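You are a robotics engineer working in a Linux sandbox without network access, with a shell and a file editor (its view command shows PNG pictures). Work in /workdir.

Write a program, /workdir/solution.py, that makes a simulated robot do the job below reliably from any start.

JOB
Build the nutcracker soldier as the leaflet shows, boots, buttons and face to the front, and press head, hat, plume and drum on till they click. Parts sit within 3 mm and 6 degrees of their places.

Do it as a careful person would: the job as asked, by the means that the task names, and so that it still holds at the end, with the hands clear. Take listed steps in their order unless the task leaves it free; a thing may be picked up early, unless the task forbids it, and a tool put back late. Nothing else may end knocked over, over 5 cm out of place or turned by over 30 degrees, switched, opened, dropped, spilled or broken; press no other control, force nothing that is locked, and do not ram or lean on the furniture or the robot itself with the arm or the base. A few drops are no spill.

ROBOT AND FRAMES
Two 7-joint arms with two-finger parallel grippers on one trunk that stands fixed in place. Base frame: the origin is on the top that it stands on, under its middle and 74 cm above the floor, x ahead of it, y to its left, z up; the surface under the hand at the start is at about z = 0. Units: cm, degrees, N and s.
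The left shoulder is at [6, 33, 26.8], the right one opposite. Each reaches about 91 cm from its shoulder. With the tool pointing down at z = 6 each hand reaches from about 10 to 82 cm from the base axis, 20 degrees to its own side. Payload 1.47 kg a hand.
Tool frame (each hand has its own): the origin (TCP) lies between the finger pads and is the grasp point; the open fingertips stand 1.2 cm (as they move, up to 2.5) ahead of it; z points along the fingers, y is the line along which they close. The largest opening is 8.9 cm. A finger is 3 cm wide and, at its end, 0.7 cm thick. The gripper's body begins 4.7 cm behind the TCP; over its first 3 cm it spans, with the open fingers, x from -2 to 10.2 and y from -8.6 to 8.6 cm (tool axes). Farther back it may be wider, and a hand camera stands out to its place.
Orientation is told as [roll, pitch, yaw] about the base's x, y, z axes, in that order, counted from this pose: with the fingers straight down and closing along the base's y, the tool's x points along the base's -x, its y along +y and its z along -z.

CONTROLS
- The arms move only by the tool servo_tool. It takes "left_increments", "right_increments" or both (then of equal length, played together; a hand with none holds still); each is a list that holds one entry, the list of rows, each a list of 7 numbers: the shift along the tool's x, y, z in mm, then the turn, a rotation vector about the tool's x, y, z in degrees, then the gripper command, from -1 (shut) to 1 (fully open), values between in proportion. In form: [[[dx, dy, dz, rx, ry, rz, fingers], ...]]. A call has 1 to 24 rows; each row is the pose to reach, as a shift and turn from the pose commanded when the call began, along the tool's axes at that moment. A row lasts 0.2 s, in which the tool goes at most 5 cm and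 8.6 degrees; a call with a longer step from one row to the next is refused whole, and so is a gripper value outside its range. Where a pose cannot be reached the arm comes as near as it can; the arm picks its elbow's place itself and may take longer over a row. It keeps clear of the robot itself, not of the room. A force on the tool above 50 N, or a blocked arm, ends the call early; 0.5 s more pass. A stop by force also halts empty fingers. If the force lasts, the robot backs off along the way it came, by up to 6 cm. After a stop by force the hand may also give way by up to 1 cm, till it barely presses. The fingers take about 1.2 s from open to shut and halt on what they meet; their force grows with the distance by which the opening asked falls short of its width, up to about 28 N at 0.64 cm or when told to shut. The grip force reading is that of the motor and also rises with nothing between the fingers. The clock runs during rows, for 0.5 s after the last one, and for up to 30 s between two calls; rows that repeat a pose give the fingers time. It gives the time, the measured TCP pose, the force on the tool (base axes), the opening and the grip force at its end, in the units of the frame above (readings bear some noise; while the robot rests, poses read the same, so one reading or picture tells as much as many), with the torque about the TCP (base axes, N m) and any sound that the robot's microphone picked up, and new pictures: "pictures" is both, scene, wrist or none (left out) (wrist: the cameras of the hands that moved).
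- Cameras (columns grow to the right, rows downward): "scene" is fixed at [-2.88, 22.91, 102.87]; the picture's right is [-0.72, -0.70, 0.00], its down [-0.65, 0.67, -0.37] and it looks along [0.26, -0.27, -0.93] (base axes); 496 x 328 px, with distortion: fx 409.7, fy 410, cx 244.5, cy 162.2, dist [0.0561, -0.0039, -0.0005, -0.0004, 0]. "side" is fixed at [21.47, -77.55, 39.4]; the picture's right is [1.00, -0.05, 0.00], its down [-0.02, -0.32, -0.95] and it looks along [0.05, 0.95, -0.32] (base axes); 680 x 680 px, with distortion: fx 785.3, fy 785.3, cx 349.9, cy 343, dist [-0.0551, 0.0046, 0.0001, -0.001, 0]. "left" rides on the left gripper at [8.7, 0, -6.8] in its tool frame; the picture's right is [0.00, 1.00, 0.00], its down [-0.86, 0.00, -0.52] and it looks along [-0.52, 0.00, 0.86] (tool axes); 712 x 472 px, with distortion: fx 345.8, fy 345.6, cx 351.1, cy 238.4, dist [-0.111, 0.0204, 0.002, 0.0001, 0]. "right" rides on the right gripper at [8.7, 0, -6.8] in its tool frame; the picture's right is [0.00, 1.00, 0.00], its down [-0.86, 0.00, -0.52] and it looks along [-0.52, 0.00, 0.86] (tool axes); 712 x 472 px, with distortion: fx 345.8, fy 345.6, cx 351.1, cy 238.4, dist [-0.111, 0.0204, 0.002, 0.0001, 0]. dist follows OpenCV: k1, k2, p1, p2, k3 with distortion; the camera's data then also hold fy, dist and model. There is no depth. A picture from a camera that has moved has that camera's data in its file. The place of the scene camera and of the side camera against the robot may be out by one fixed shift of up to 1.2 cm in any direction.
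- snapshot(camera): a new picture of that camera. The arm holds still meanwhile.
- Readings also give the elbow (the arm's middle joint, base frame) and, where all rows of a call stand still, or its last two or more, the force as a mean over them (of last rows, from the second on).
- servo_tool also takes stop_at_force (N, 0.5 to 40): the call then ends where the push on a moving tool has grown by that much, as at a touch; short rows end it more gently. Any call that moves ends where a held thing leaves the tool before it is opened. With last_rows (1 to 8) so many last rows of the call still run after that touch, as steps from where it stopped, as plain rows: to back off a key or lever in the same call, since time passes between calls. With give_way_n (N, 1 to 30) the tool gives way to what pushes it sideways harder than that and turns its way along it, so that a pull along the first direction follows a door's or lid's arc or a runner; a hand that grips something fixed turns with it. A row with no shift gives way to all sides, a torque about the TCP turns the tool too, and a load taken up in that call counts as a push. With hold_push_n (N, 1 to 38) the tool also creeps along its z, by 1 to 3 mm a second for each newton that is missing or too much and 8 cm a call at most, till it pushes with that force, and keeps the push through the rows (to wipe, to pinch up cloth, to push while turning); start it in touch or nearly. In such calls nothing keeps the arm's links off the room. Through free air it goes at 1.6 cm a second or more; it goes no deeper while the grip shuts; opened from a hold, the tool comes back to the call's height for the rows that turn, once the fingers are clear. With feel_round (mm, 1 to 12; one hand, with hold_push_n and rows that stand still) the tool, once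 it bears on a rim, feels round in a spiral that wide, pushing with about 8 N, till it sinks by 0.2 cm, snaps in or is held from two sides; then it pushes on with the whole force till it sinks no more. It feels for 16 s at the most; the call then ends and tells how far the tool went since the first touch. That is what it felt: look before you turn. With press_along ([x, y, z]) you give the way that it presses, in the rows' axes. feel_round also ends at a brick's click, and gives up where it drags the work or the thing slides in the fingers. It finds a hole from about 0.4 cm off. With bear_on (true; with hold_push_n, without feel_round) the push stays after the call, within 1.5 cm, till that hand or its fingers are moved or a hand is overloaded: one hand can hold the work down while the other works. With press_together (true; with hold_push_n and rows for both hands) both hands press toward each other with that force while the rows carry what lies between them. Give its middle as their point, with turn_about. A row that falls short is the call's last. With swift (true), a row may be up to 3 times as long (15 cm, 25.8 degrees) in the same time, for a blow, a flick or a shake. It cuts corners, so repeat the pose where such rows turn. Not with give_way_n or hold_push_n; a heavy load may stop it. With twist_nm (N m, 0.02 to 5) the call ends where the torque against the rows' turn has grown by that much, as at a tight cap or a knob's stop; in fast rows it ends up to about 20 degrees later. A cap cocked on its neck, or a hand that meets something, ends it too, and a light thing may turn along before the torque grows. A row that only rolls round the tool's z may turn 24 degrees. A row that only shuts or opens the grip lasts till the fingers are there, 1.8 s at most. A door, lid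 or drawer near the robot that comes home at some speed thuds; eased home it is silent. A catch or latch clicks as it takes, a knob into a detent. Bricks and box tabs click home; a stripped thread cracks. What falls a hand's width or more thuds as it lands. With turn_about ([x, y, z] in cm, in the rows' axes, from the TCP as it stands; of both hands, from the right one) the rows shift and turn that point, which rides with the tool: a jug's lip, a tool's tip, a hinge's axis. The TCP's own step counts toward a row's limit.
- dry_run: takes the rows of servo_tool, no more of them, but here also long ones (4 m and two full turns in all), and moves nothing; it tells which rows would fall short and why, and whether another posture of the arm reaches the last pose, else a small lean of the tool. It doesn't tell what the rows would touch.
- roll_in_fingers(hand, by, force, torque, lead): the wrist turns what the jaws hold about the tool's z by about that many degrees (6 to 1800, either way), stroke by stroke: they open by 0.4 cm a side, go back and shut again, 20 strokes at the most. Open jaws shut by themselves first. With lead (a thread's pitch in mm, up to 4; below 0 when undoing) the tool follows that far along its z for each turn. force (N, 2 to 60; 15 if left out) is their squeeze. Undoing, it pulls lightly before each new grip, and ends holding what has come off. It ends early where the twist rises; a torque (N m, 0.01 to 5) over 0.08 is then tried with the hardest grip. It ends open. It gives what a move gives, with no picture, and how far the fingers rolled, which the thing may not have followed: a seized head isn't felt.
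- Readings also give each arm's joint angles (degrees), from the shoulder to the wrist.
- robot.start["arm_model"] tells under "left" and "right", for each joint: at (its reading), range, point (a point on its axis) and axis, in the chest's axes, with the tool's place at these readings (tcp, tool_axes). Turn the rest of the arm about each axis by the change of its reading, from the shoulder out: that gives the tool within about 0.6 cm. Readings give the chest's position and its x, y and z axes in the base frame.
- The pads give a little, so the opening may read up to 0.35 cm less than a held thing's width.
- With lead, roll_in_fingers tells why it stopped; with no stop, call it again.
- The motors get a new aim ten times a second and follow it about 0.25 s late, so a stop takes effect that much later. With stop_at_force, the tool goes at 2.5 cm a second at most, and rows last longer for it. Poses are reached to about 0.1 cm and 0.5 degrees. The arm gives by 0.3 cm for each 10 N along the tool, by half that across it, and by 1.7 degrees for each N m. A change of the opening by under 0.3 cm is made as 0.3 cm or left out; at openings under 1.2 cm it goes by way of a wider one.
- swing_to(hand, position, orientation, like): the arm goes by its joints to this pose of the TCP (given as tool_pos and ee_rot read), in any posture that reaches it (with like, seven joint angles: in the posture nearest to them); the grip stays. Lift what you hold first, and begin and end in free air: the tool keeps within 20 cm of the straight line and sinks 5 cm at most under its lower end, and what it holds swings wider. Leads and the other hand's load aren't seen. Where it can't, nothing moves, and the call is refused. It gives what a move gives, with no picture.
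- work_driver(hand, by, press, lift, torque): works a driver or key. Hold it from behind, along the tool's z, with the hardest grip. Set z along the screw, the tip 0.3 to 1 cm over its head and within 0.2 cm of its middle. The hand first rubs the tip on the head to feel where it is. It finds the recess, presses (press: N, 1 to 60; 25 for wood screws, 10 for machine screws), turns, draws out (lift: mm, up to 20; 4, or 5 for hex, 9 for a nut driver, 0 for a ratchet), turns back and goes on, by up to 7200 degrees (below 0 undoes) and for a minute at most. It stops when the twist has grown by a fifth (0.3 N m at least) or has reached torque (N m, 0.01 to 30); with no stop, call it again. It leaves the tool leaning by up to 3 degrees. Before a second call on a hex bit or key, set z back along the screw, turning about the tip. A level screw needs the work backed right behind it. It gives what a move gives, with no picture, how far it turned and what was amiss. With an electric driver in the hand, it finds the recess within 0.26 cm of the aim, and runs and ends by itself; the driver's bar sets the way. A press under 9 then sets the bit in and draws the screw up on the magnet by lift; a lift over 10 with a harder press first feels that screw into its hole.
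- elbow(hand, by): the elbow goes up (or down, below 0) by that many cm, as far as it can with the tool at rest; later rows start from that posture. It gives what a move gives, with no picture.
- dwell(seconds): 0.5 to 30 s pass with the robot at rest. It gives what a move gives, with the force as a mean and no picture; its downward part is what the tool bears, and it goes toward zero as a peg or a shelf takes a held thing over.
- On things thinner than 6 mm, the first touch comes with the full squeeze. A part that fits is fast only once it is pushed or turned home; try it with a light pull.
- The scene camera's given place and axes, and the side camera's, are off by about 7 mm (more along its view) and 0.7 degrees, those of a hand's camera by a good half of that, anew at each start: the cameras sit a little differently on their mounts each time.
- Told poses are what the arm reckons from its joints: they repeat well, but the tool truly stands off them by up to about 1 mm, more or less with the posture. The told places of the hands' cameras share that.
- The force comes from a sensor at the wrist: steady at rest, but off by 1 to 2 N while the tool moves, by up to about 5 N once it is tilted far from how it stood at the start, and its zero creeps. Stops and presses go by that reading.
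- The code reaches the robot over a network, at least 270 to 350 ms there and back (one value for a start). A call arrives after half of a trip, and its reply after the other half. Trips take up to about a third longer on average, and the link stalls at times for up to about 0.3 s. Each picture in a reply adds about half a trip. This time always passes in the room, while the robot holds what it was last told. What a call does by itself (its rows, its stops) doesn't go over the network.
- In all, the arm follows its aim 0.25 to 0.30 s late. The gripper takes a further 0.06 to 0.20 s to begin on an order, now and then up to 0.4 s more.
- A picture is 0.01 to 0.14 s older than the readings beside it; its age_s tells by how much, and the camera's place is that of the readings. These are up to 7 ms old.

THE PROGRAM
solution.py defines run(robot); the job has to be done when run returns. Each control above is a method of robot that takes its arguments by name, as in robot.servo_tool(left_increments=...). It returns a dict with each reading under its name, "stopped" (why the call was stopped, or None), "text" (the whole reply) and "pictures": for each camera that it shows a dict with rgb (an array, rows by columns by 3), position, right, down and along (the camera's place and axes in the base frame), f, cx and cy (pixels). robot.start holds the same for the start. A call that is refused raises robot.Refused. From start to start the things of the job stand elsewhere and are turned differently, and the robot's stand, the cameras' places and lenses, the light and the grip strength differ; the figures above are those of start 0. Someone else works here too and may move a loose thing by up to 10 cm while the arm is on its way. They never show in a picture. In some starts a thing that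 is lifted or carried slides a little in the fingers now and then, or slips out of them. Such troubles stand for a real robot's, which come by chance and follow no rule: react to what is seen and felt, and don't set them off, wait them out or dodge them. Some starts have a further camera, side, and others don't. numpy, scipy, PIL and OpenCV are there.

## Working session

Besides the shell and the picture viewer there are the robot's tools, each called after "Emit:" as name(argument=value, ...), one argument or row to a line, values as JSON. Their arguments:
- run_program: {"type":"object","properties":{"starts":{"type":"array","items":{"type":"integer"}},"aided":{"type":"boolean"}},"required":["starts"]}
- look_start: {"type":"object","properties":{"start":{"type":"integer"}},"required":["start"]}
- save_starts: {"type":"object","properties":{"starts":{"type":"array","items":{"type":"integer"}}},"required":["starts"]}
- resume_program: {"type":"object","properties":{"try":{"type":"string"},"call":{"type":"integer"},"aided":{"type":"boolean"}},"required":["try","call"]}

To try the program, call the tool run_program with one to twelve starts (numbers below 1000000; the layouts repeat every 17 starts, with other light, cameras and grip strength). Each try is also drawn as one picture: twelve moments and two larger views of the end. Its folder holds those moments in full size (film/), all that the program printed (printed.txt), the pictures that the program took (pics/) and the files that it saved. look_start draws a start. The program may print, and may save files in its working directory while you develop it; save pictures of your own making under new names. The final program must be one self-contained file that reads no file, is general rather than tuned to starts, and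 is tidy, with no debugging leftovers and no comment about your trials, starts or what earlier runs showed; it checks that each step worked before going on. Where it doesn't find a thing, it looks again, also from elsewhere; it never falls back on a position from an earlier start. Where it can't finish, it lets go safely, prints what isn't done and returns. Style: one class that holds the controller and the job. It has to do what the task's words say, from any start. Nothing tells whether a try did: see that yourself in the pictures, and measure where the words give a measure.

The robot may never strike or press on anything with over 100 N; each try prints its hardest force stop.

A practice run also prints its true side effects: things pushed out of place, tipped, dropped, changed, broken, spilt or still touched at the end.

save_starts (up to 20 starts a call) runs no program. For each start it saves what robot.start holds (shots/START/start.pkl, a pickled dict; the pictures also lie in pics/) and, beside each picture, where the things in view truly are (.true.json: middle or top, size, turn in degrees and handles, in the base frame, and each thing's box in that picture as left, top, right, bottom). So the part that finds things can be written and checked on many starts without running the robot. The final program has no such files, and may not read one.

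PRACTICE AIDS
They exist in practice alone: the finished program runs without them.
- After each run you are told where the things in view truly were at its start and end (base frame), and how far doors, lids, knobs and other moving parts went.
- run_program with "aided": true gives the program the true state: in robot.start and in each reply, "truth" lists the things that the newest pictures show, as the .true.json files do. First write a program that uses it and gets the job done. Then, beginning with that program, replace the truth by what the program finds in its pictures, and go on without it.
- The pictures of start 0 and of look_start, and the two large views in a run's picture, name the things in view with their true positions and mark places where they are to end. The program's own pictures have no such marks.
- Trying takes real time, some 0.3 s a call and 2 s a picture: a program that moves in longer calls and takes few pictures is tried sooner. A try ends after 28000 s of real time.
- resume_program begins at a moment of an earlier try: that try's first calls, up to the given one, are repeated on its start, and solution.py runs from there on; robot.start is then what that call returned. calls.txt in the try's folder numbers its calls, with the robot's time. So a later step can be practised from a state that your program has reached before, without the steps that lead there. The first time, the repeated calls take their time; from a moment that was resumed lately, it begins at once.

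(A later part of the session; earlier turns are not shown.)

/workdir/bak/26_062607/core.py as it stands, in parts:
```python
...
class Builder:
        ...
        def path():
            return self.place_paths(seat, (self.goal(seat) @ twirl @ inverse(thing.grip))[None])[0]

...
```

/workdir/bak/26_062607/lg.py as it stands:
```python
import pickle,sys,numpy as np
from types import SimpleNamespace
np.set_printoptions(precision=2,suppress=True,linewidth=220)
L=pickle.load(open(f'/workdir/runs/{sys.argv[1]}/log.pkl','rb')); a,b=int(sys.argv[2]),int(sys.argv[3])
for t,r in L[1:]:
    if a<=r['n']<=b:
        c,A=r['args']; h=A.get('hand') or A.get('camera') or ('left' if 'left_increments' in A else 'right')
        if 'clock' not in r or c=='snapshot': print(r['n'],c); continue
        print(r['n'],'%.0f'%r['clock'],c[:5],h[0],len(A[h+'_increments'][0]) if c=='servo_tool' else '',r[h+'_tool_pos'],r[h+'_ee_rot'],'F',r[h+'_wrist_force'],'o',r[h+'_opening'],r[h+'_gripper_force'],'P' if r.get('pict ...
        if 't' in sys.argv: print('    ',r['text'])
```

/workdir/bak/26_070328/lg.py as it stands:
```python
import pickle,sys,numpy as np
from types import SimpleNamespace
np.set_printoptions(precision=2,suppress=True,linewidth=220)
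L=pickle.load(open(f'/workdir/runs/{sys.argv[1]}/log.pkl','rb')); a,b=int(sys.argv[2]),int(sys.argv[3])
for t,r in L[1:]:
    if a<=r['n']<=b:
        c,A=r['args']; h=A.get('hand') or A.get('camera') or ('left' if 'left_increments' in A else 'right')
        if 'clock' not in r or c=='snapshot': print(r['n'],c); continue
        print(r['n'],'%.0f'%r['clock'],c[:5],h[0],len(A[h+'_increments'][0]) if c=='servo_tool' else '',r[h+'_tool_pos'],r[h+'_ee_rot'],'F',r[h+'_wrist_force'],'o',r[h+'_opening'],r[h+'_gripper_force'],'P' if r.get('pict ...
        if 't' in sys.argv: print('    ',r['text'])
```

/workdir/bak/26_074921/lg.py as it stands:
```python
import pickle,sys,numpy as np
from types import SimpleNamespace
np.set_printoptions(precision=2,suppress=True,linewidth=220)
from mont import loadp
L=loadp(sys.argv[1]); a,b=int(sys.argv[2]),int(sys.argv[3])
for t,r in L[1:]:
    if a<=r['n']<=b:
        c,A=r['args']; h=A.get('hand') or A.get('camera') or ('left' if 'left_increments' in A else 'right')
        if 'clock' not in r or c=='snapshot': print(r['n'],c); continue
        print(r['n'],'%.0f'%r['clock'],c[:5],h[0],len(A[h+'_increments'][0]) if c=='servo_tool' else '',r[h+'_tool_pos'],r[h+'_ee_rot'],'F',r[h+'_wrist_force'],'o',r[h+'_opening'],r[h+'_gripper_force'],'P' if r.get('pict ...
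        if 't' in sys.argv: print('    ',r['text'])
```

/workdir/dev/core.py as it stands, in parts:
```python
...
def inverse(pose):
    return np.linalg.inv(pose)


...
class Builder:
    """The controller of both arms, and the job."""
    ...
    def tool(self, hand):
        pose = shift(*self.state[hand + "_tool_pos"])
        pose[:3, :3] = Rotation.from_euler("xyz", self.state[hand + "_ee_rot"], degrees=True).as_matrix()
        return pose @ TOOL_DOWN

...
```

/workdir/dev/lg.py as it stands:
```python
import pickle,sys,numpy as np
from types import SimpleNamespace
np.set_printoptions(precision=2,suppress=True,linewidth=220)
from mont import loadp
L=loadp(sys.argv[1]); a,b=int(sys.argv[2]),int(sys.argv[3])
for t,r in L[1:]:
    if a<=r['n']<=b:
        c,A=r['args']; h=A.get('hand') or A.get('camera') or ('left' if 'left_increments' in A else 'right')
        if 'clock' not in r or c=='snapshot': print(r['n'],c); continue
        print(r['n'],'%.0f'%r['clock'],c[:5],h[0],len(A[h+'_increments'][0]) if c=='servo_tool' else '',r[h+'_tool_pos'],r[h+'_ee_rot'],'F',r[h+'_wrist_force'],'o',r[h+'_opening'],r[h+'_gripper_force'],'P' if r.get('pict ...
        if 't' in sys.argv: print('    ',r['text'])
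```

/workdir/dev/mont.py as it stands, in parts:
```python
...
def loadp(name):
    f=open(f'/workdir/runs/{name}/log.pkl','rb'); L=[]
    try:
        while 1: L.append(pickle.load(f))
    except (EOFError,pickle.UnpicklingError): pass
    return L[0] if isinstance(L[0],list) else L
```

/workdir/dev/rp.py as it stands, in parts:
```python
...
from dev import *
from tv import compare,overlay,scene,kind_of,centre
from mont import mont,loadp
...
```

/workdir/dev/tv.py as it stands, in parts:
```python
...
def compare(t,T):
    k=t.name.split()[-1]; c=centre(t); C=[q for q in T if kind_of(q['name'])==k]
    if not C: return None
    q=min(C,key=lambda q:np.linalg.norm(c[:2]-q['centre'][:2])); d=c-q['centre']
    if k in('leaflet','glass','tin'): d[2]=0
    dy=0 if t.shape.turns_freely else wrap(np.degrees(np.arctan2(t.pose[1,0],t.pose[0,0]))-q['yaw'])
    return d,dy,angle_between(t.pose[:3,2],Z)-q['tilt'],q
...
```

Emit:
run_program(
  starts=[1,9,2,4,14,15,16,3,6,8],
  aided=true,
)

```text
start 1: the program ran to its end; ended at 1227 s after 442 calls; force stops 0; side effects: none; picture: runs/014_start1/film.png
truly, at the start (base frame, cm): nutcracker plinth middle [38.7, -1.9, 1.6], turned -80.0 degrees; booted leg middle [46.2, 21.0, 1.1], turned 170.0 degrees; booted leg middle [18.6, 22.6, 4.8], turned -32.0 degrees; soldier coat middle [13.8, 5.1, 3.9], turned -91.0 degrees; soldier arm middle [21.7, 6.0, 3.7], turned 104.0 degrees; soldier arm middle [29.1, 38.7, 3.7], turned 48.0 degrees; gilt staff middle [42.2, 25.1, 8.3], turned -88.0 degrees; soldier head middle [25.3, -11.0, 1.9], turned -147.0 degrees; soldier hat middle [40.5, -14.4, 1.9], turned -161.0 degrees; hat plume middle [41.8, 30.9, 3.2], turned -88.0 degrees; toy drum middle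 [29.6, -22.5, 1.4], turned -117.0 degrees; nutcracker leaflet middle [57.6, 7.2, 13.3], turned -89.0 degrees; drying rack middle [34.9, 27.7, 1.2], turned -88.0 degrees; wood stain tin middle [36.5, -44.0, 5.9], turned -105.0 degrees; art brush middle [39.0, 53.2, 12.6], turned -72.0 degrees; art brush middle [40.0, 53.8, 12.6], turned -40.0 degrees
truly, at the end (base frame, cm): nutcracker plinth middle [38.7, -1.9, 1.6], turned -80.0 degrees; booted leg middle [39.2, -3.1, 5.3], turned -80.0 degrees; booted leg middle [38.7, -0.6, 5.3], turned -80.0 degrees; soldier coat middle [39.5, -1.8, 12.7], turned -80.0 degrees; soldier arm middle [40.0, -4.5, 11.6], turned -80.0 degrees; soldier arm middle [39.0, 0.9, 11.6], turned 100.0 degrees; gilt staff middle [36.5, 3.4, 8.2], turned 114.0 degrees; soldier head middle [39.2, -1.8, 17.8], turned -80.0 degrees; soldier hat middle [39.5, -1.8, 20.9], turned 105.0 degrees; hat plume middle [39.5, -1.8, 23.6], turned 177.0 degrees; toy drum middle [36.7, -6.6, 3.2], turned -50.0 degrees
The soldier is built.
real 1397 cpu 157 mem 241

start 9: the program ran to its end; ended at 978 s after 331 calls; force stops 0; side effects: none; picture: runs/014_start9/film.png
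truly, at the start (base frame, cm): nutcracker plinth middle [37.0, 6.9, 1.6], turned 22.0 degrees; booted leg middle [45.8, 37.7, 1.1], turned 26.0 degrees; booted leg middle [43.7, 35.9, 4.8], turned -116.0 degrees; soldier coat middle [16.5, 0.2, 3.9], turned -53.0 degrees; soldier arm middle [20.3, 21.2, 3.7], turned 20.0 degrees; soldier arm middle [33.3, 18.8, 3.7], turned -90.0 degrees; gilt staff middle [36.0, 28.8, 8.3], turned -87.0 degrees; soldier head middle [19.0, -15.4, 1.9], turned -175.0 degrees; soldier hat middle [42.7, -8.6, 1.9], turned -5.0 degrees; hat plume middle [35.5, 34.7, 3.2], turned -87.0 degrees; toy drum middle [43.9, -14.9, 1.4], turned -93.0 degrees; nutcracker leaflet middle [60.1, 8.9, 13.3], turned -91.0 degrees; drying rack middle [28.6, 31.3, 1.2], turned -87.0 degrees; art brush middle [39.0, 58.2, 12.6], turned -72.0 degrees; art brush middle [40.0, 58.8, 12.6], turned -40.0 degrees; wood stain tin middle [36.5, -39.0, 5.9], turned -105.0 degrees
truly, at the end (base frame, cm): nutcracker plinth middle [37.0, 6.8, 1.6], turned 22.0 degrees; booted leg middle [35.7, 6.6, 5.3], turned 22.0 degrees; booted leg middle [38.0, 7.5, 5.3], turned 22.0 degrees; soldier coat middle [36.7, 7.6, 12.7], turned 22.0 degrees; soldier arm middle [34.1, 6.5, 11.6], turned -158.0 degrees; soldier arm middle [39.2, 8.6, 11.6], turned 22.0 degrees; gilt staff middle [32.5, 3.4, 8.2], turned -160.0 degrees; soldier head middle [36.8, 7.3, 17.8], turned 23.0 degrees; soldier hat middle [36.7, 7.6, 20.9], turned -132.0 degrees; hat plume middle [36.7, 7.6, 23.6], turned 178.0 degrees; toy drum middle [42.0, 5.8, 3.2], turned -24.0 degrees
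The soldier is built.
real 1073 cpu 103 mem 228

start 2: the program ran to its end; ended at 866 s after 282 calls; force stops 0; side effects: none; picture: runs/014_start2/film.png
truly, at the start (base frame, cm): nutcracker plinth middle [29.4, 5.1, 1.6], turned -149.0 degrees; booted leg middle [26.0, 45.7, 1.1], turned -149.0 degrees; booted leg middle [41.8, 41.3, 4.8], turned 42.0 degrees; soldier coat middle [23.9, -10.2, 3.9], turned -62.0 degrees; soldier arm middle [31.9, 18.0, 3.7], turned 148.0 degrees; soldier arm middle [37.7, 17.7, 3.7], turned 126.0 degrees; gilt staff middle [36.4, 28.6, 8.3], turned -82.0 degrees; soldier head middle [19.0, -18.7, 1.9], turned 132.0 degrees; soldier hat middle [34.8, -7.4, 1.9], turned -107.0 degrees; hat plume middle [35.4, 34.4, 3.2], turned -82.0 degrees; toy drum middle [39.5, -19.7, 1.4], turned -129.0 degrees; art brush middle [39.0, 58.2, 12.6], turned -72.0 degrees; art brush middle [40.0, 58.8, 12.6], turned -40.0 degrees; nutcracker leaflet middle [59.4, -0.8, 13.3], turned -87.0 degrees; art brush middle [40.5, 60.5, 12.6], turned 8.0 degrees; drying rack middle [28.9, 30.5, 1.2], turned -82.0 degrees
truly, at the end (base frame, cm): nutcracker plinth middle [29.4, 5.1, 1.6], turned -149.0 degrees; booted leg middle [30.6, 5.5, 5.3], turned -149.0 degrees; booted leg middle [28.5, 4.2, 5.3], turned -150.0 degrees; soldier coat middle [29.8, 4.4, 12.7], turned -149.0 degrees; soldier arm middle [27.5, 3.0, 11.6], turned -149.0 degrees; soldier arm middle [32.2, 5.8, 11.6], turned 30.0 degrees; gilt staff middle [33.2, 8.8, 8.2], turned 2.0 degrees; soldier head middle [29.7, 4.6, 17.8], turned -148.0 degrees; soldier hat middle [29.8, 4.4, 20.9], turned 177.0 degrees; hat plume middle [29.8, 4.4,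 23.6], turned 75.0 degrees; toy drum middle [24.3, 5.3, 3.2], turned -20.0 degrees
The soldier is built.
real 909 cpu 85 mem 220

start 4: the program ran to its end; ended at 920 s after 319 calls; force stops 0; side effects: none; picture: runs/014_start4/film.png
truly, at the start (base frame, cm): nutcracker plinth middle [31.6, -3.6, 1.6], turned -79.0 degrees; booted leg middle [26.4, 11.3, 1.0], turned 36.0 degrees; booted leg middle [18.1, -10.6, 4.8], turned -72.0 degrees; soldier coat middle [5.6, -10.5, 3.9], turned 127.0 degrees; soldier arm middle [20.3, 35.3, 3.7], turned 57.0 degrees; soldier arm middle [11.2, 20.7, 3.7], turned -139.0 degrees; gilt staff middle [34.3, 21.2, 8.3], turned -85.0 degrees; soldier head middle [13.4, -21.9, 2.6], turned -58.0 degrees; soldier hat middle [29.8, -16.7, 1.9], turned -145.0 degrees; hat plume middle [33.7, 27.1, 3.2], turned -85.0 degrees; toy drum middle [26.1, -31.9, 1.4], turned -174.0 degrees; nutcracker leaflet middle [52.3, -3.5, 13.3], turned -98.0 degrees; drying rack middle [27.0, 23.5, 1.2], turned -85.0 degrees; art brush middle [34.0, 48.2, 12.6], turned -72.0 degrees; art brush middle [35.0, 48.8, 12.6], turned -40.0 degrees; art brush middle [35.5, 50.5, 12.6], turned 8.0 degrees
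truly, at the end (base frame, cm): nutcracker plinth middle [31.5, -3.3, 1.6], turned -78.0 degrees; booted leg middle [31.5, -2.0, 5.3], turned -76.0 degrees; booted leg middle [32.0, -4.5, 5.3], turned -77.0 degrees; soldier coat middle [32.3, -3.1, 12.7], turned -77.0 degrees; soldier arm middle [32.9, -5.8, 11.6], turned -77.0 degrees; soldier arm middle [31.7, -0.5, 11.6], turned 102.0 degrees; gilt staff middle [28.9, 2.0, 8.2], turned 110.0 degrees; soldier head middle [32.0, -3.2, 17.8], turned -79.0 degrees; soldier hat middle [32.3, -3.1, 20.9], turned 45.0 degrees; hat plume middle [32.3, -3.1, 23.6], turned 147.0 degrees; toy drum middle [29.6, -8.1, 3.2], turned -64.0 degrees
The soldier is built.
real 1073 cpu 98 mem 237

start 14: the program ran to its end; ended at 1169 s after 416 calls; force stops 0; side effects: none; picture: runs/014_start14/film.png
truly, at the start (base frame, cm): nutcracker plinth middle [35.3, 14.5, 1.6], turned 93.0 degrees; booted leg middle [53.7, 33.4, 1.1], turned -3.0 degrees; booted leg middle [24.4, 32.6, 4.8], turned 16.0 degrees; soldier coat middle [31.1, -22.8, 3.9], turned -101.0 degrees; soldier arm middle [19.9, 12.3, 3.7], turned -112.0 degrees; soldier arm middle [48.0, 22.3, 3.7], turned 29.0 degrees; gilt staff middle [35.7, 35.7, 8.3], turned -100.0 degrees; soldier head middle [30.7, -11.3, 1.9], turned -165.0 degrees; soldier hat middle [48.0, 4.4, 1.9], turned -155.0 degrees; hat plume middle [36.6, 41.6, 3.2], turned -100.0 degrees; toy drum middle [46.9, -13.6, 1.4], turned -107.0 degrees; art brush middle [44.0, 63.2, 12.6], turned -72.0 degrees; art brush middle [45.0, 63.8, 12.6], turned -40.0 degrees; art brush middle [45.5, 65.5, 12.6], turned 8.0 degrees; art brush middle [44.8, 66.5, 12.5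], turned 5.0 degrees; tall glass middle [43.3, 65.1, 7.5], turned -90.0 degrees
truly, at the end (base frame, cm): nutcracker plinth middle [34.9, 14.3, 1.6], turned 95.0 degrees; booted leg middle [34.7, 13.1, 5.3], turned 96.0 degrees; booted leg middle [34.5, 15.6, 5.3], turned 95.0 degrees; soldier coat middle [34.1, 14.3, 12.7], turned 95.0 degrees; soldier arm middle [34.3, 11.5, 11.6], turned -85.0 degrees; soldier arm middle [33.8, 17.0, 11.6], turned 95.0 degrees; gilt staff middle [36.1, 8.6, 8.2], turned -145.0 degrees; soldier head middle [34.3, 14.3, 17.8], turned 96.0 degrees; soldier hat middle [34.1, 14.3, 20.9], turned -26.0 degrees; hat plume middle [34.1, 14.3, 23.6], turned -135.0 degrees; toy drum middle [37.3, 18.8, 3.2], turned 61.0 degrees
The soldier is built.
real 1453 cpu 166 mem 276

start 15: the program ran to its end; ended at 727 s after 244 calls; force stops 0; side effects: none; picture: runs/014_start15/film.png
truly, at the start (base frame, cm): nutcracker plinth middle [44.2, 13.6, 1.6], turned 70.0 degrees; booted leg middle [15.2, 44.2, 1.1], turned -100.0 degrees; booted leg middle [34.3, 49.0, 4.8], turned 25.0 degrees; soldier coat middle [12.2, -0.4, 3.9], turned 75.0 degrees; soldier arm middle [28.7, 16.2, 3.7], turned 5.0 degrees; soldier arm middle [50.6, 25.9, 3.7], turned 162.0 degrees; gilt staff middle [48.8, 35.8, 8.3], turned -98.0 degrees; soldier head middle [31.1, -12.7, 1.9], turned -13.0 degrees; soldier hat middle [48.2, -4.2, 1.9], turned 110.0 degrees; hat plume middle [49.5, 41.7, 3.2], turned -98.0 degrees; toy drum middle [39.1, -10.7, 1.4], turned -60.0 degrees; nutcracker leaflet middle [65.2, 18.8, 13.3], turned -89.0 degrees; drying rack middle [42.2, 39.7, 1.2], turned -98.0 degrees; art brush middle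 [44.0, 63.2, 12.6], turned -72.0 degrees; art brush middle [45.0, 63.8, 12.6], turned -40.0 degrees; wood stain tin middle [41.5, -34.0, 5.9], turned -105.0 degrees
truly, at the end (base frame, cm): nutcracker plinth middle [44.2, 13.6, 1.6], turned 70.0 degrees; booted leg middle [43.5, 12.5, 5.3], turned 72.0 degrees; booted leg middle [44.3, 14.9, 5.3], turned 71.0 degrees; soldier coat middle [43.4, 13.8, 12.7], turned 70.0 degrees; soldier arm middle [42.5, 11.2, 11.6], turned -111.0 degrees; soldier arm middle [44.3, 16.4, 11.6], turned 71.0 degrees; gilt staff middle [43.3, 7.7, 8.2], turned 145.0 degrees; soldier head middle [43.7, 13.7, 17.8], turned 71.0 degrees; soldier hat middle [43.4, 13.8, 20.9], turned -177.0 degrees; hat plume middle [43.4, 13.8, 23.6], turned -103.0 degrees; toy drum middle [48.2, 16.7, 3.2], turned 12.0 degrees
The soldier is built.
real 790 cpu 94 mem 227

start 16: the program ran to its end; ended at 1306 s after 457 calls; force stops 0; side effects: none; picture: runs/014_start16/film.png
truly, at the start (base frame, cm): nutcracker plinth middle [20.3, -2.7, 1.6], turned 157.0 degrees; booted leg middle [19.6, 13.9, 1.0], turned -1.0 degrees; booted leg middle [35.7, 35.7, 1.0], turned 161.0 degrees; soldier coat middle [11.7, 12.1, 3.9], turned -93.0 degrees; soldier arm middle [5.0, 14.3, 3.7], turned -119.0 degrees; soldier arm middle [48.1, 31.7, 3.7], turned 125.0 degrees; gilt staff middle [34.1, 21.1, 8.3], turned -98.0 degrees; soldier head middle [24.5, -14.8, 2.6], turned -125.0 degrees; soldier hat middle [35.3, -10.9, 1.9], turned -75.0 degrees; hat plume middle [34.8, 27.0, 3.2], turned -98.0 degrees; toy drum middle [19.5, -22.2, 1.4], turned -113.0 degrees; nutcracker leaflet middle [52.2, 5.2, 13.3], turned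 -84.0 degrees; drying rack middle [27.4, 24.9, 1.2], turned -98.0 degrees; art brush middle [34.0, 53.2, 12.6], turned -72.0 degrees; art brush middle [35.0, 53.8, 12.6], turned -40.0 degrees; art brush middle [35.5, 55.5, 12.6], turned 8.0 degrees
truly, at the end (base frame, cm): nutcracker plinth middle [20.3, -2.8, 1.6], turned 158.0 degrees; booted leg middle [19.0, -2.6, 5.3], turned 158.0 degrees; booted leg middle [21.3, -3.6, 5.3], turned 158.0 degrees; soldier coat middle [20.0, -3.6, 12.7], turned 159.0 degrees; soldier arm middle [17.4, -2.6, 11.6], turned 159.0 degrees; soldier arm middle [22.5, -4.6, 11.6], turned -22.0 degrees; gilt staff middle [25.9, -3.8, 8.2], turned -40.0 degrees; soldier head middle [20.1, -3.3, 17.8], turned 159.0 degrees; soldier hat middle [20.0, -3.6, 20.9], turned -145.0 degrees; hat plume middle [20.0, -3.6, 23.6], turned -127.0 degrees; toy drum middle [17.3, 1.4, 3.2], turned -47.0 degrees
The soldier is built.
real 1419 cpu 160 mem 279

start 3: the program ran to its end; ended at 1273 s after 500 calls; force stops 0; side effects: none; picture: runs/014_start3/film.png
truly, at the start (base frame, cm): nutcracker plinth middle [34.3, 11.5, 1.6], turned 119.0 degrees; booted leg middle [45.9, 28.8, 1.1], turned -124.0 degrees; booted leg middle [29.0, 27.7, 4.8], turned 74.0 degrees; soldier coat middle [19.9, -18.1, 3.9], turned -44.0 degrees; soldier arm middle [46.7, 51.1, 3.7], turned 119.0 degrees; soldier arm middle [48.4, 45.0, 3.7], turned -19.0 degrees; gilt staff middle [41.8, 35.6, 8.3], turned -91.0 degrees; soldier head middle [25.2, -5.8, 1.9], turned 70.0 degrees; soldier hat middle [42.6, -3.8, 1.9], turned 138.0 degrees; hat plume middle [41.8, 41.5, 3.2], turned -91.0 degrees; toy drum middle [35.9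, -16.7, 1.4], turned 6.0 degrees; art brush middle [44.0, 63.2, 12.6], turned -72.0 degrees; art brush middle [45.0, 63.8, 12.6], turned -40.0 degrees; art brush middle [45.5, 65.5, 12.6], turned 8.0 degrees; art brush middle [44.8, 66.5, 12.5], turned 5.0 degrees; nutcracker leaflet middle [64.1, 15.8, 13.3], turned -90.0 degrees
truly, at the end (base frame, cm): nutcracker plinth middle [34.1, 11.7, 1.6], turned 119.0 degrees; booted leg middle [34.4, 10.4, 5.3], turned 120.0 degrees; booted leg middle [33.2, 12.6, 5.3], turned 121.0 degrees; soldier coat middle [33.4, 11.2, 12.7], turned 118.0 degrees; soldier arm middle [34.6, 8.8, 11.6], turned -63.0 degrees; soldier arm middle [32.0, 13.6, 11.6], turned 121.0 degrees; gilt staff middle [37.9, 7.3, 8.2], turned -145.0 degrees; soldier head middle [33.6, 11.4, 17.8], turned 118.0 degrees; soldier hat middle [33.4, 11.2, 20.9], turned 176.0 degrees; hat plume middle [33.4, 11.2, 23.6], turned 41.0 degrees; toy drum middle [34.5, 16.8, 3.2], turned 69.0 degrees
The soldier is built.
real 1523 cpu 129 mem 224

start 6: the program ran to its end; ended at 1257 s after 433 calls; force stops 0; side effects: none; picture: runs/014_start6/film.png
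truly, at the start (base frame, cm): nutcracker plinth middle [21.9, 6.6, 1.6], turned -43.0 degrees; booted leg middle [3.0, 10.1, 1.1], turned -59.0 degrees; booted leg middle [9.1, 22.6, 4.8], turned 51.0 degrees; soldier coat middle [-1.7, -13.6, 3.9], turned 137.0 degrees; soldier arm middle [39.3, 26.9, 3.7], turned -100.0 degrees; soldier arm middle [14.1, -10.5, 3.7], turned 150.0 degrees; gilt staff middle [30.7, 22.8, 8.3], turned -92.0 degrees; soldier head middle [16.8, -27.1, 1.9], turned -103.0 degrees; soldier hat middle [27.1, -7.2, 1.9], turned 5.0 degrees; hat plume middle [30.8, 28.7, 3.2], turned -92.0 degrees; toy drum middle [25.8, -22.4, 1.4], turned -103.0 degrees; art brush middle [30.0, 48.8, 12.6], turned -40.0 degrees; art brush middle [29.0, 48.2, 12.6], turned -72.0 degrees; art brush middle [30.5, 50.5, 12.6], turned 8.0 degrees; nutcracker leaflet middle [50.2, -0.8, 13.3], turned -89.0 degrees; art brush middle [29.8, 51.5, 12.5], turned 5.0 degrees
truly, at the end (base frame, cm): nutcracker plinth middle [28.6, 9.8, 1.6], turned -41.0 degrees; booted leg middle [29.8, 9.2, 5.3], turned -42.0 degrees; booted leg middle [27.9, 10.8, 5.3], turned -42.0 degrees; soldier coat middle [29.2, 10.4, 12.7], turned -41.0 degrees; soldier arm middle [27.2, 12.2, 11.6], turned 139.0 degrees; soldier arm middle [31.3, 8.6, 11.6], turned -41.0 degrees; gilt staff middle [23.5, 12.9, 8.2], turned 178.0 degrees; soldier head middle [29.0, 10.2, 17.8], turned -41.0 degrees; soldier hat middle [29.2, 10.4, 20.9], turned 93.0 degrees; hat plume middle [29.2, 10.4, 23.6], turned -162.0 degrees; toy drum middle [30.0, 4.8, 3.2], turned 177.0 degrees
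The soldier is built.
real 1371 cpu 162 mem 294

start 8: the program ran to its end; ended at 729 s after 231 calls; force stops 0; side effects: none; picture: runs/014_start8/film.png
truly, at the start (base frame, cm): nutcracker plinth middle [34.9, 0.6, 1.6], turned -21.0 degrees; booted leg middle [16.6, 32.3, 1.0], turned -41.0 degrees; booted leg middle [23.5, 11.1, 1.4], turned 141.0 degrees; soldier coat middle [9.9, -16.9, 3.9], turned 149.0 degrees; soldier arm middle [44.2, 12.5, 3.7], turned -151.0 degrees; soldier arm middle [14.4, 2.8, 3.7], turned 0.0 degrees; gilt staff middle [38.7, 19.1, 8.3], turned -90.0 degrees; soldier head middle [26.8, -24.4, 1.9], turned -138.0 degrees; soldier hat middle [32.8, -12.6, 1.9], turned -58.0 degrees; hat plume middle [38.5, 25.0, 3.2], turned -90.0 degrees; toy drum middle [44.0, -22.0, 1.4], turned -97.0 degrees; drying rack middle [31.5, 22.0, 1.2], turned -90.0 degrees; nutcracker leaflet middle [60.7, -1.0, 13.3], turned -90.0 degrees; art brush middle [40.0, 48.8, 12.6], turned -40.0 degrees; art brush middle [40.5, 50.5, 12.6], turned 8.0 degrees; art brush middle [39.8, 51.5, 12.5], turned 5.0 degrees
truly, at the end (base frame, cm): nutcracker plinth middle [34.8, 0.5, 1.6], turned -21.0 degrees; booted leg middle [16.6, 32.3, 1.0], turned -41.0 degrees; booted leg middle [36.1, 0.3, 5.3], turned -20.0 degrees; soldier coat middle [9.9, -16.9, 3.9], turned 149.0 degrees; soldier arm middle [44.2, 12.5, 3.7], turned -151.0 degrees; soldier arm middle [14.4, 2.8, 3.7], turned 0.0 degrees; gilt staff middle [38.7, 19.1, 8.3], turned -90.0 degrees; soldier head middle [26.8, -24.4, 1.9], turned -138.0 degrees; soldier hat middle [32.8, -12.6, 1.9], turned -58.0 degrees; hat plume middle [38.5, 25.0, 3.2],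 turned -90.0 degrees; toy drum middle [44.0, -22.0, 1.4], turned -97.0 degrees
Not done: staff, plume, coat, hat, drum, head, other leg, one arm, other arm
real 792 cpu 113 mem 226
```

```bash
cd /workdir/dev; sed -i 's/^from tv import compare,overlay,scene,kind_of,centre/from tv import compare,overlay,scene,kind_of,centre,OFF/' rp.py; python res.py 014; grep -v -E " (firm|base|line|in|grip) " ../runs/014_start8/notes.txt | cut -c1-150 | head -60
```

```text
014_start1 n442 t1226 {'recover': 3, 'put failed': 2, 'REFUSED': 2, 'snap': 8} arm[ 0.1  0.  -0. ] y0 t3; arm[-0.1 -0.  -0. ] y0 t3
014_start14 n416 t1169 {'SLID': 4, 'recover': 2, 'put failed': 2, 'REFUSED': 1, 'snap': 8} arm[0.1 0.1 0. ] y0 t2; arm[-0.1  0.   0. ] y0 t3; staff[-0.2  0.5 -0.1] y0 t3
014_start15 n244 t727 {'REFUSED': 1, 'snap': 8} leg[-0. -0.  0.] y2 t0; arm[ 0.   0.1 -0. ] y1 t2; arm[-0.2 -0.  -0. ] y-1 t2; staff[-0.3  0.  -0.1] y0 t2
014_start16 n457 t1306 {'SLID': 4, 'DROPPED': 1, 'recover': 6, 'put failed': 4, 'thud': 1, 'snap': 8} arm[ 0.1  0.1 -0. ] y1 t2; arm[-0.1  0.  -0. ] y0 t3
014_start2 n282 t866 {'recover': 1, 'snap': 8} arm[0.1 0.  0. ] y0 t2; arm[-0.1  0.   0. ] y-1 t2; staff[ 0.4 -0.  -0.1] y0 t3
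014_start3 n500 t1273 {'recover': 2, 'put failed': 6, 'REFUSED': 2, 'snap': 8} leg[-0.   0.1  0. ] y2 t0; arm[ 0.   0.1 -0. ] y2 t2; arm[-0.1  0.2 -0. ] y-2 t3
014_start4 n319 t920 {'SLID': 1, 'DROPPED': 1, 'recover': 2, 'thud': 1, 'snap': 8} leg[-0. -0.  0.] y2 t0; arm[ 0.1  0.  -0. ] y1 t2; arm[-0.1 -0.  -0. ] y0 t2; staff[-0.1 -0.2 -0.1] y0 t2
014_start6 n433 t1256 {'SLID': 1, 'DROPPED': 1, 'recover': 6, 'put failed': 4, 'take failed': 1, 'REFUSED': 10, 'snap': 8} arm[ 0.2  0.1 -0. ] y0 t3; arm[ 0.   0.1 -0. ] y0 t2; staff[-0.3  0.2 -0.1] y0 t3
014_start8 n231 t729 {'recover': 7, 'put failed': 2, 'take failed': 6} leg[ 2.5 -0.   0. ] y1 t0; coat[-17.  -26.   -8.8] y170 t0; arm[ 1.8 13.8 -7.9] y-130 t0; arm[ 7.1 13.8 -7.9] y50 t0; head[  1.5 -26.7 -15.8] y-117 t90; hat[  2.8 -13.7 -19. ] y0 t0; plume[ -5.3  23.4 -20.3] y0 t0; staff[ 2.6 20.   0. ] y0 t1; drum[ 12.4 -14.9  -1.8] y0 t0
014_start9 n331 t978 {'SLID': 1, 'recover': 1, 'put failed': 2, 'snap': 8} arm[ 0.1  0.  -0. ] y0 t3; arm[-0.2  0.  -0. ] y0 t2; staff[ 0.2 -0.3 -0.1] y0 t3
26 111 survey mount [ 0.32  0.54  0.2  -0.23 -0.35  0.09] [ 0.27  0.29 -0.95  0.01 -0.18  0.44]
28 136 one leg plan right rack 7.9 [  1.41  -1.45   7.   -35.87 -84.72 -35.87]
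32 151 one leg inspect 0.04 0.4 []
36 160 one leg put failed
41 175 one leg put failed
46 192 one leg STOP touch
48 196 one leg recover ['one leg']
57 222 one leg still lost []
61 234 one leg plan left plinth 3.4 [   1.9    -0.43    6.1  -160.94   17.99   66.66]
63 242 one leg inspect 0.16 0.8 []
70 262 one leg STOP touch
73 267 one leg STOP touch
76 273 one leg STOP touch
79 279 one leg STOP touch
82 285 one leg STOP touch
85 290 one leg STOP touch
88 296 one leg STOP touch
91 302 one leg STOP touch
99 322 one leg audit one leg 0.95 [0.   0.01 0.01] t 0.1 s 0.2 0.05
102 333 other leg plan right rack 9.3 [ -1.95   0.54   6.1  119.04 -16.12 119.04]
107 350 other leg plan right rack 10.9 [ -1.95   0.54   6.1  119.04 -16.12 119.04]
109 356 other leg inspect 0.07 1.0 []
111 359 other leg take failed 3.67
112 362 other leg recover ['other leg']
120 385 other leg still lost []
125 400 other leg plan right rack 13.4 [ -1.95   0.53   6.1  119.15 -15.92 119.15]
130 416 other leg plan right rack 15.0 [ -1.95   0.53   6.1  119.15 -15.92 119.15]
132 422 other leg inspect 0.07 0.9 []
134 426 other leg take failed 3.67
135 428 other leg recover ['other leg']
144 452 other leg still lost []
149 468 other leg plan right rack 17.4 [ -1.95   0.52   6.1  119.36 -15.55 119.36]
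154 486 other leg inspect 0.06 1.0 []
156 489 other leg take failed 3.67
157 492 other leg recover ['other leg']
166 516 other leg still lost []
171 531 other leg plan right rack 19.4 [ -1.95   0.52   6.1  119.32 -15.63 119.32]
176 549 other leg inspect 0.07 1.0 []
178 552 other leg take failed 3.67
179 555 other leg recover ['other leg']
187 578 other leg still lost []
192 594 other leg plan right rack 21.3 [ -1.95   0.51   6.1  119.47 -15.37 119.47]
197 612 other leg inspect 0.08 1.2 []
199 615 other leg take failed 3.67
200 618 other leg recover ['other leg']
209 642 other leg still lost []
214 658 other leg plan left None 9.1 [-2.15  0.01  4.57  0.21 60.   -0.36]
218 695 other leg inspect 0.09 1.2 []
220 699 other leg take failed 3.67
221 702 other leg recover ['other leg']
229 723 other leg still lost []
```

```bash
cd /workdir/dev; python lg.py 014_start8 33 41 | cut -c1-150; python lg.py 014_start8 109 112 j t | cut -c1-420;  python lg.py 014_start8 220 220 j t | cut -c1-420
```

```text
33 153 servo r 5 [21.93, 9.52, 6.11] [0.4, 0.2, 51.3] F [-0.1, 0.1, 0.0] o 3.67 0.1 P  
34 156 servo r 8 [21.91, 9.58, 3.1] [0.4, 0.2, 51.3] F [-0.2, 0.2, -0.1] o 3.67 0.1   
35 158 servo r 2 [21.9, 9.59, 3.12] [0.4, 0.2, 51.3] F [-0.2, 0.3, -0.2] o 2.07 27.9   
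36 160 servo r 5 [21.86, 9.58, 7.18] [0.4, 0.2, 51.3] F [-0.1, 0.3, -0.4] o 2.07 27.9 P  
37 162 servo r 6 [21.81, 9.55, 11.59] [0.4, 0.2, 51.3] F [0.2, 0.1, -0.1] o 2.07 14.4   
38 165 servo r 6 [27.53, -6.91, 23.54] [-0.2, -32.1, 45.1] F [-0.3, 0.3, -0.2] o 2.07 28.2 P  
39 167 servo r 4 [27.51, -6.91, 33.32] [-0.2, -32.1, 45.2] F [-0.1, 0.2, -0.2] o 2.07 28.1   
40 173 swing r  [35.85, -9.82, 33.33] [-0.4, -32.0, 95.1] F [-0.9, 0.4, -0.7] o 2.07 27.7   
41 175 servo r 4 [35.88, -9.78, 23.59] [-0.5, -32.0, 95.2] F [-0.7, 0.3, -0.6] o 2.07 28.0 P  
109 356 servo r 3 [17.82, 29.45, 13.86] [15.1, -0.3, 48.8] F [-0.6, 0.1, -0.7] o 3.67 0.0 P  [  96   35  -27   89   35   57 -173]
     clock: 355.7
left_tool_pos: [23.02, 61.98, 61.82]
left_ee_rot: [3.8, -3.4, -50.2]
left_wrist_force: [0.1, 0.1, 0.0]
left_moment: [-0.02, 0.02, -0.01]
left_opening: 3.16
left_gripper_force: 0.0
left_joint angles: [73.5, -6.9, -125.5, 37.9, -2.1, 135.0, 76.1]
left_elbow: [8.2, 40.52, 55.5]
right_tool_pos: [17.82, 29.45, 13.86]
right_ee_rot: [15.1, -0.3, 48.8]
right_wrist_force: [-0.6, 0.1, -0.7]
right_moment: [-0.01, -0.09, -0.03]
right_opening: 3.67
right_gripper_force: 0.0
right_joint angles: [96.2, 34.9, -26.9, 89.2, 34.7, 56.8, -173.3]
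right_elbow: [6.1, -12.2, 48.09]
right joints allow a turn about the tool's z of: [30.0, -10.0]
chest position: [-0.0, -0.01, 26.78]
chest axes: [[1.0, 0.0, 0.0], [0.0, 1.0, 0.0], [0.0, 0.0, 1.0]]
110 358 servo r 5 [17.67, 29.64, 9.25] [14.5, 0.7, 47.9] F [-0.7, 0.1, -0.7] o 3.67 0.0 P  [  96   40  -26   90   38   54 -174]
     clock: 357.6
left_tool_pos: [23.01, 61.98, 61.82]
left_ee_rot: [3.8, -3.4, -50.2]
left_wrist_force: [0.1, 0.1, -0.1]
left_moment: [-0.01, 0.03, -0.01]
left_opening: 3.16
left_gripper_force: 0.1
left_joint angles: [73.5, -6.9, -125.5, 37.9, -2.1, 135.0, 76.0]
left_elbow: [8.2, 40.52, 55.5]
right_tool_pos: [17.67, 29.64, 9.25]
right_ee_rot: [14.5, 0.7, 47.9]
right_wrist_force: [-0.7, 0.1, -0.7]
right_moment: [-0.01, -0.1, -0.03]
right_opening: 3.67
right_gripper_force: 0.0
right_joint angles: [96.1, 39.6, -26.2, 89.5, 37.6, 53.6, -174.4]
right_elbow: [5.91, -10.61, 46.39]
right hand out of reach, approached as far as the arm can: row 3 (row 3: the arm would meet the robot's body; short by 1.4 cm and 0.0 degrees)
right joints allow a turn about the tool's z of: [30.0, 0.0]
chest position: [-0.0, -0.01, 26.78]
chest axes: [[1.0, 0.0, 0.0], [0.0, 1.0, 0.0], [0.0, 0.0, 1.0]]
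111 359 servo r 14 [17.66, 29.64, 9.28] [14.5, 0.7, 47.9] F [-0.6, 0.0, -0.6] o 3.67 0.0   [  96   40  -26   90   38   54 -174]
     clock: 359.0
left_tool_pos: [23.01, 61.98, 61.82]
left_ee_rot: [3.8, -3.4, -50.1]
left_wrist_force: [0.1, 0.2, 0.1]
left_moment: [-0.03, 0.03, -0.01]
left_opening: 3.16
left_gripper_force: 0.0
left_joint angles: [73.5, -6.9, -125.5, 37.9, -2.1, 135.0, 76.0]
left_elbow: [8.2, 40.52, 55.5]
right_tool_pos: [17.66, 29.64, 9.28]
right_ee_rot: [14.5, 0.7, 47.9]
right_wrist_force: [-0.6, 0.0, -0.6]
right_moment: [0.0, -0.09, -0.03]
right_opening: 3.67
right_gripper_force: 0.0
right_joint angles: [96.1, 39.5, -26.2, 89.5, 37.6, 53.6, -174.4]
right_elbow: [5.91, -10.61, 46.39]
right hand out of reach, approached as far as the arm can: row 1 (row 1: the arm would meet the robot's body; short by 0.4 cm and 0.0 degrees)
right joints allow a turn about the tool's z of: [30.0, 0.0]
chest position: [-0.0, -0.01, 26.78]
chest axes: [[1.0, 0.0, 0.0], [0.0, 1.0, 0.0], [0.0, 0.0, 1.0]]
112 362 servo r 9 [18.98, 28.51, 16.0] [14.5, 0.7, 47.9] F [-0.7, 0.3, -1.1] o 3.67 0.0   [  95   33  -27   89   33   60 -172]
     clock: 361.7
left_tool_pos: [23.01, 61.98, 61.82]
left_ee_rot: [3.8, -3.4, -50.2]
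left_wrist_force: [0.0, 0.1, -0.1]
left_moment: [-0.02, 0.02, -0.02]
left_opening: 3.16
left_gripper_force: 0.2
left_joint angles: [73.5, -6.9, -125.5, 37.9, -2.1, 135.0, 76.0]
left_elbow: [8.2, 40.52, 55.5]
right_tool_pos: [18.98, 28.51, 16.0]
right_ee_rot: [14.5, 0.7, 47.9]
right_wrist_force: [-0.7, 0.3, -1.1]
right_moment: [-0.02, -0.08, -0.01]
right_opening: 3.67
right_gripper_force: 0.0
right_joint angles: [95.1, 32.8, -27.3, 88.7, 32.6, 60.1, -171.7]
right_elbow: [6.6, -13.1, 48.89]
right joints allow a turn about the tool's z of: [40.0, -10.0]
chest position: [-0.0, -0.01, 26.78]
chest axes: [[1.0, 0.0, 0.0], [0.0, 1.0, 0.0], [0.0, 0.0, 1.0]]
220 699 servo l 8 [18.06, 33.19, 5.57] [1.2, -30.2, -131.8] F [0.0, 0.4, -0.2] o 3.67 0.0   [-39 -30  19 175  24  64   7]
     clock: 699.1
left_tool_pos: [18.06, 33.19, 5.57]
left_ee_rot: [1.2, -30.2, -131.8]
left_wrist_force: [0.0, 0.4, -0.2]
left_moment: [-0.05, 0.04, -0.01]
left_opening: 3.67
left_gripper_force: 0.0
left_joint angles: [-39.1, -30.0, 19.0, 175.2, 24.5, 64.3, 6.9]
left_elbow: [-1.0, 25.2, 54.7]
left hand out of reach, approached as far as the arm can: row 2 (row 2: the arm would meet the robot's body; short by 0.5 cm and 0.0 degrees)
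right_tool_pos: [23.04, -61.97, 61.8]
right_ee_rot: [-5.1, 1.3, 105.6]
right_wrist_force: [-0.1, 0.0, -0.6]
right_moment: [-0.01, -0.05, 0.0]
right_opening: 3.67
right_gripper_force: 0.1
right_joint angles: [71.2, -6.8, -123.0, 38.4, -2.2, 134.7, 20.6]
right_elbow: [8.09, -40.38, 55.6]
left joints allow a turn about the tool's z of: [100.0, 0.0]
chest position: [-0.0, -0.01, 26.78]
chest axes: [[1.0, 0.0, 0.0], [0.0, 1.0, 0.0], [0.0, 0.0, 1.0]]
```

```bash
cd /workdir/dev; for s in 14 2 9 16; do echo == $s; grep -E " staff (plan|audit|in )|audit staff" ../runs/014_start$s/notes.txt | cut -c1-130; done
```

```text
== 14
318 943 staff plan left plinth 0.7 [  0.     0.87   6.87 100.84 100.84 -41.77]
327 968 staff in [-0.85 -0.05 -0.82 -0.19 -0.1   0.17] [-0.4  0.4  0.5] 1.18
330 974 staff in [-0.62  0.01 -0.65  0.03  0.27 -0.12] [-0.1  0.   0.1] 0.89
331 977 staff in [ 0.02 -0.01  0.03  0.18 -0.13 -0.26] [-0.2  0.   0.9] -0.03
335 986 staff audit staff 0.95 [ 0.01  0.03 -0.05] t 2.5 s 0.0 0.41
390 1104 drum audit staff 0.97 [ 0.    0.02 -0.08] t 3.1 s 0.0 0.51
414 1162 next audit staff 0.98 [-0.01  0.   -0.05] t 3.2 s 0.0 0.54
== 2
238 747 staff plan left plinth 1.0 [  0.31   1.17   9.07 125.61  96.39 -33.66]
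248 777 staff in [-0.59  0.03 -0.93 -0.01 -0.02 -0.08] [-0.5 -0.7  0.3] 1.10
251 783 staff in [-0.4   0.   -0.7   0.12 -0.03  0.29] [-0.1 -0.2 -0.3] 0.81
252 786 staff in [ 0.04 -0.01  0.06  0.12 -0.03  0.29] [ 0.1 -0.2  0.1] -0.06
259 804 staff audit staff 0.52 [ 0.08 -0.04 -0.06] t 0.4 s 0.0 0.35
280 859 next audit staff 0.63 [ 0.03  0.   -0.22] t 2.2 s 0.0 0.74
== 9
274 838 staff plan left plinth 0.8 [  0.44   0.75   6.87 128.75  74.33 -53.33]
283 866 staff in [-0.87 -0.01 -0.78  0.09  0.07 -0.24] [0.1 0.3 0.3] 1.16
286 872 staff in [-0.79 -0.06 -0.82  0.01 -0.18  0.08] [-0.2  0.3  0.5] 1.14
289 878 staff in [-0.87 -0.07 -0.79  0.29  0.27 -0.16] [0.3 0.1 0.3] 1.17
292 884 staff in [-0.87  0.08 -1.02 -0.23 -0.05  0.04] [-0.1  0.2  0.5] 1.34
295 890 staff in [-0.82 -0.09 -0.75 -0.29  0.03  0.05] [ 0.2 -0.1  0.1] 1.11
298 896 staff in [-0.91 -0.01 -0.8   0.28 -0.25 -0.02] [0.2 0.2 0.4] 1.22
302 904 staff in [-0.83 -0.02 -0.81 -0.13  0.01  0.2 ] [0.1 0.4 0.7] 1.16
305 911 staff in [-0.54  0.04 -0.64  0.13 -0.23  0.06] [-0.1 -0.1 -0.1] 0.84
306 913 staff in [ 0.07  0.01  0.01 -0.44 -0.03 -0.01] [0.4 0.1 0. ] -0.06
310 923 staff audit staff 0.65 [ 0.01 -0.07 -0.1 ] t 0.7 s 0.0 0.41
329 970 next audit staff 0.96 [ 0.   -0.01 -0.13] t 3.0 s -0.0 0.50
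== 16
365 1084 staff plan left plinth 0.9 [  0.61   1.05   9.07 139.3   80.43 -37.33]
372 1114 staff plan left plinth 0.9 [  0.61   1.05  11.07 139.3   80.43 -37.33]
381 1139 staff in [-0.45 -0.03 -0.72 -0.   -0.09 -0.24] [-0.5 -0.5  0.2] 0.85
382 1141 staff in [ 0.01 -0.02  0.1  -0.   -0.09 -0.24] [-0.3 -0.2  0.5] -0.09
386 1150 staff audit staff 0.89 [ 0.   -0.04 -0.06] t 0.0 s 0.0 0.24
442 1266 drum audit staff 0.98 [-0.01 -0.01 -0.1 ] t 0.1 s 0.0 0.34
455 1298 next audit staff 0.99 [ 0.   -0.03 -0.12] t 0.2 s 0.0 0.41
```

```bash
cd /workdir/runs; for s in 1 3 6 9 14 16; do echo == $s; grep -B2 -E "put failed" 014_start$s/notes.txt | grep -v "^--" | cut -c1-135; done
```

```text
== 1
179 548 coat STOP touch
179 548 coat in [-0.32  0.03 -1.32 -0.06 -0.11  0.03] [-0.1 -0.1  1.4] 1.36
180 550 coat put failed
225 644 coat STOP touch
225 644 coat in [-0.36  0.   -1.32 -0.5   0.27 -0.28] [-0.2 -0.2  1.1] 1.37
226 645 coat put failed
== 3
44 175 other leg grip [ 0.03  0.04 -0.    0.24 -0.28 -0.3 ]
44 175 other leg firm 0.89 118 [ 0.    0.    0.    0.   -0.   -0.01]
44 175 other leg put failed
47 180 other leg REFUSED swing_to it found no way there; nothing moved {'position': array([40.7,  6.1, 34.2]), 'orientation': array([ -
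49 184 other leg REFUSED swing_to it found no way there; nothing moved {'position': array([40.7,  6.1, 34.2]), 'orientation': array([ -
53 194 other leg put failed
124 356 other leg STOP touch
124 356 other leg in [-0.29  0.04 -1.19 -0.54  0.3  -0.23] [-0.2 -0.1  0.2] 1.22
125 357 other leg put failed
183 485 one leg STOP touch
183 485 one leg in [-0.79  0.1  -0.85 -0.03  0.22  0.13] [-0.5 -0.3  0.5] 1.16
184 487 one leg put failed
246 628 coat STOP touch
246 628 coat in [-0.05  0.   -1.35  0.    0.12  0.15] [-0.1  0.1  0.8] 1.35
247 629 coat put failed
291 718 coat STOP touch
291 718 coat in [-0.03 -0.09 -1.33  0.01 -0.08 -0.18] [-0.4 -0.1  1.1] 1.33
292 719 coat put failed
== 6
182 583 other leg REFUSED swing_to it found no way there; nothing moved {'position': array([20.2,  8.9, 85.7]), 'orientation': array([ 
184 584 other leg REFUSED swing_to it found no way there; nothing moved {'position': array([20.2,  8.9, 85.7]), 'orientation': array([ 
185 586 other leg put failed
276 840 head grip [-0.01  0.03  0.06  0.23 -0.01 -0.  ]
276 840 head firm 0.98 176 [-0.    0.    0.    0.01  0.    0.03]
276 840 head put failed
279 848 head audit one leg 0.81 [ 0.01  0.05 -0.12] t 0.6 s -1.3 0.43
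279 848 head audit other leg 0.87 [-0.02  0.04 -0.11] t 0.7 s -1.1 0.39
279 848 head put failed
400 1160 drum DROPPED drum
400 1160 drum STOP stopped in row 4 (left hand): the held thing left the tool; the comman
400 1160 drum put failed
== 9
168 542 other arm base [0.33 0.35]
168 542 other arm line False [ 2.01  0.03  0.13  0.05 -0.06 -0.  ] [-0.  0.  0.  0.  0.  0.]
168 542 other arm put failed
201 644 head base [0.35 0.39]
201 644 head line False [-0.14 -0.    4.08  0.05  0.29 -0.03] [-0.01 -0.02  0.   -0.02  0.1   0.17]
201 644 head put failed
== 14
80 250 other leg STOP touch
80 250 other leg in [-0.01 -0.03 -1.25 -0.02  0.07 -0.09] [-0.3 -0.2  0.5] 1.25
81 252 other leg put failed
384 1092 drum STOP touch
384 1092 drum in [-0.59 -0.01 -1.08  0.22 -0.01 -0.1 ] [0.3 0.8 0.1] 1.23
385 1093 drum put failed
== 16
88 294 other leg firm 0.97 100 [ 0.01 -0.    0.   -0.06 -0.03 -0.12]
88 294 other leg line False [-0.03 -0.05  4.07 -0.14 -0.13 -0.23] [ 0.01 -0.    0.   -0.06 -0.03 -0.12]
88 294 other leg put failed
92 309 other leg firm 0.98 101 [ 0.01 -0.01 -0.   -0.11 -0.03 -0.11]
92 309 other leg line False [-0.02 -0.02  4.07 -0.    0.24 -0.12] [ 0.01 -0.01 -0.   -0.11 -0.03 -0.11]
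92 309 other leg put failed
206 609 other arm STOP stopped in row 24 (left hand): the held thing left the tool; the comma
206 609 other arm HEARD thud
206 609 other arm put failed
436 1254 drum STOP touch
436 1254 drum in [-0.64  0.03 -1.02 -0.09 -0.14 -0.04] [-0.3 -0.3  0.6] 1.20
437 1255 drum put failed
```

```bash
cd /workdir/dev; cat > q5.py <<'EOF'
from rp import *
import re
# every peg insertion: attempts, and belief-minus-truth of part and base at the hover pictures
for run in sorted(glob.glob('/workdir/runs/%s*'%sys.argv[1])):
    run=os.path.basename(run); L=loadp(run); R={r['n']:r for t,r in L[1:]}; N=[l for l in open(f'/workdir/runs/{run}/notes.txt')]
    seq=[];cur=None
    for l in N:
        m=re.match(r'(\d+) \d+ (.*?) (in|line|put failed|audit|plan) ?(.*)',l)
        if not m: continue
        n,name,w,rest=int(m[1]),m[2],m[3],m[4]
        if w in('put failed','audit','plan'):
            if cur and cur['s']: cur['end']=w; seq.append(cur)
            cur=None; continue
        cur=cur or dict(name=name,s=[],e=[])
        if w=='in': cur['s'].append(float(rest.split()[-1]))
        elif n+1 in R and 'truth' in R[n]:
            B=R[n+1]['belief']; t=Record(name=name,shape=SHAPES[name.split()[-1]]); h=B[name][1]
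            if not h: continue
            b=Builder.__new__(Builder); b.state=R[n]; T0=b.tool(h); b.state=R[n+1] if 'left_tool_pos' in R[n+1] else R[n]; t.pose=T0@inverse(b.tool(h))@B[name][0]
            q=compare(t,R[n]['truth']); p=compare(Record(name='plinth',shape=SHAPES['plinth'],pose=B['plinth'][0]),R[n]['truth'])
            if q and p: cur['e'].append(np.r_[q[0][:2],p[0][:2],q[3]['tilt'],q[1]])
    for c in seq:
        k=sum(s>1 for s in c['s'])
        if k>=int(sys.argv[2]) and c['e']: e=np.mean(c['e'],0); print(run[4:],'%-9s miss %2d %s part err %s base err %s tilt %.1f yaw %.1f  h %s'%(c['name'],k,'FAIL' if c['end']=='put failed' else '    ',e[:2],e[2:4],e[4],e[5],np.median([s for s in c['s'] if s>1]) if k else ''))
    print(run[4:],'misses',[sum(s>1 for s in c['s']) for c in seq])
EOF
python q5.py 014 3
```

```text
Traceback (most recent call last):
  File "/workdir/dev/q5.py", line 15, in <module>
    if w=='in': cur['s'].append(float(rest.split()[-1]))
                                ~~~~~^^^^^^^^^^^^^^^^^^
ValueError: could not convert string to float: '[]'
```

```bash
cd /workdir/dev; sed -i "s/(in|line|put failed|audit|plan) ?(.\*)/(in|line|put failed|audit|plan)\\\\b ?(.*)/" q5.py; python q5.py 014 3
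```

```text
start1 coat      miss 13 FAIL part err [ 0.02 -0.01] base err [-0.02  0.01] tilt 0.5 yaw -49.9  h 1.37
start1 coat      miss 13 FAIL part err [ 0.02 -0.02] base err [-0.02  0.02] tilt 0.5 yaw -49.9  h 1.38
start1 drum      miss  3      part err [-0.05 -0.06] base err [-0.02 -0.02] tilt 0.2 yaw 0.0  h 1.19
start1 misses [0, 0, 0, 0, 13, 13, 0, 0, 0, 0, 0, 0, 3]
start14 other leg miss 13 FAIL part err [-0.01 -0.04] base err [ 0.   -0.04] tilt 0.0 yaw -0.7  h 1.16
start14 drum      miss 13 FAIL part err [0.06 0.02] base err [ 0.01 -0.01] tilt 0.3 yaw 0.0  h 1.21
start14 drum      miss  4      part err [-0.07 -0.06] base err [ 0.01 -0.  ] tilt 1.9 yaw 0.0  h 1.09
start14 misses [13, 2, 0, 0, 0, 0, 0, 0, 0, 1, 13, 4]
start15 misses [0, 0, 0, 0, 0, 0, 0, 1]Traceback (most recent call last):
  File "/workdir/dev/q5.py", line 15, in <module>
    if w=='in': cur['s'].append(float(rest.split()[-1]))
                                ~~~~~^^^^^^^^^^^^^^^^^^
ValueError: could not convert string to float: 'comma'
```

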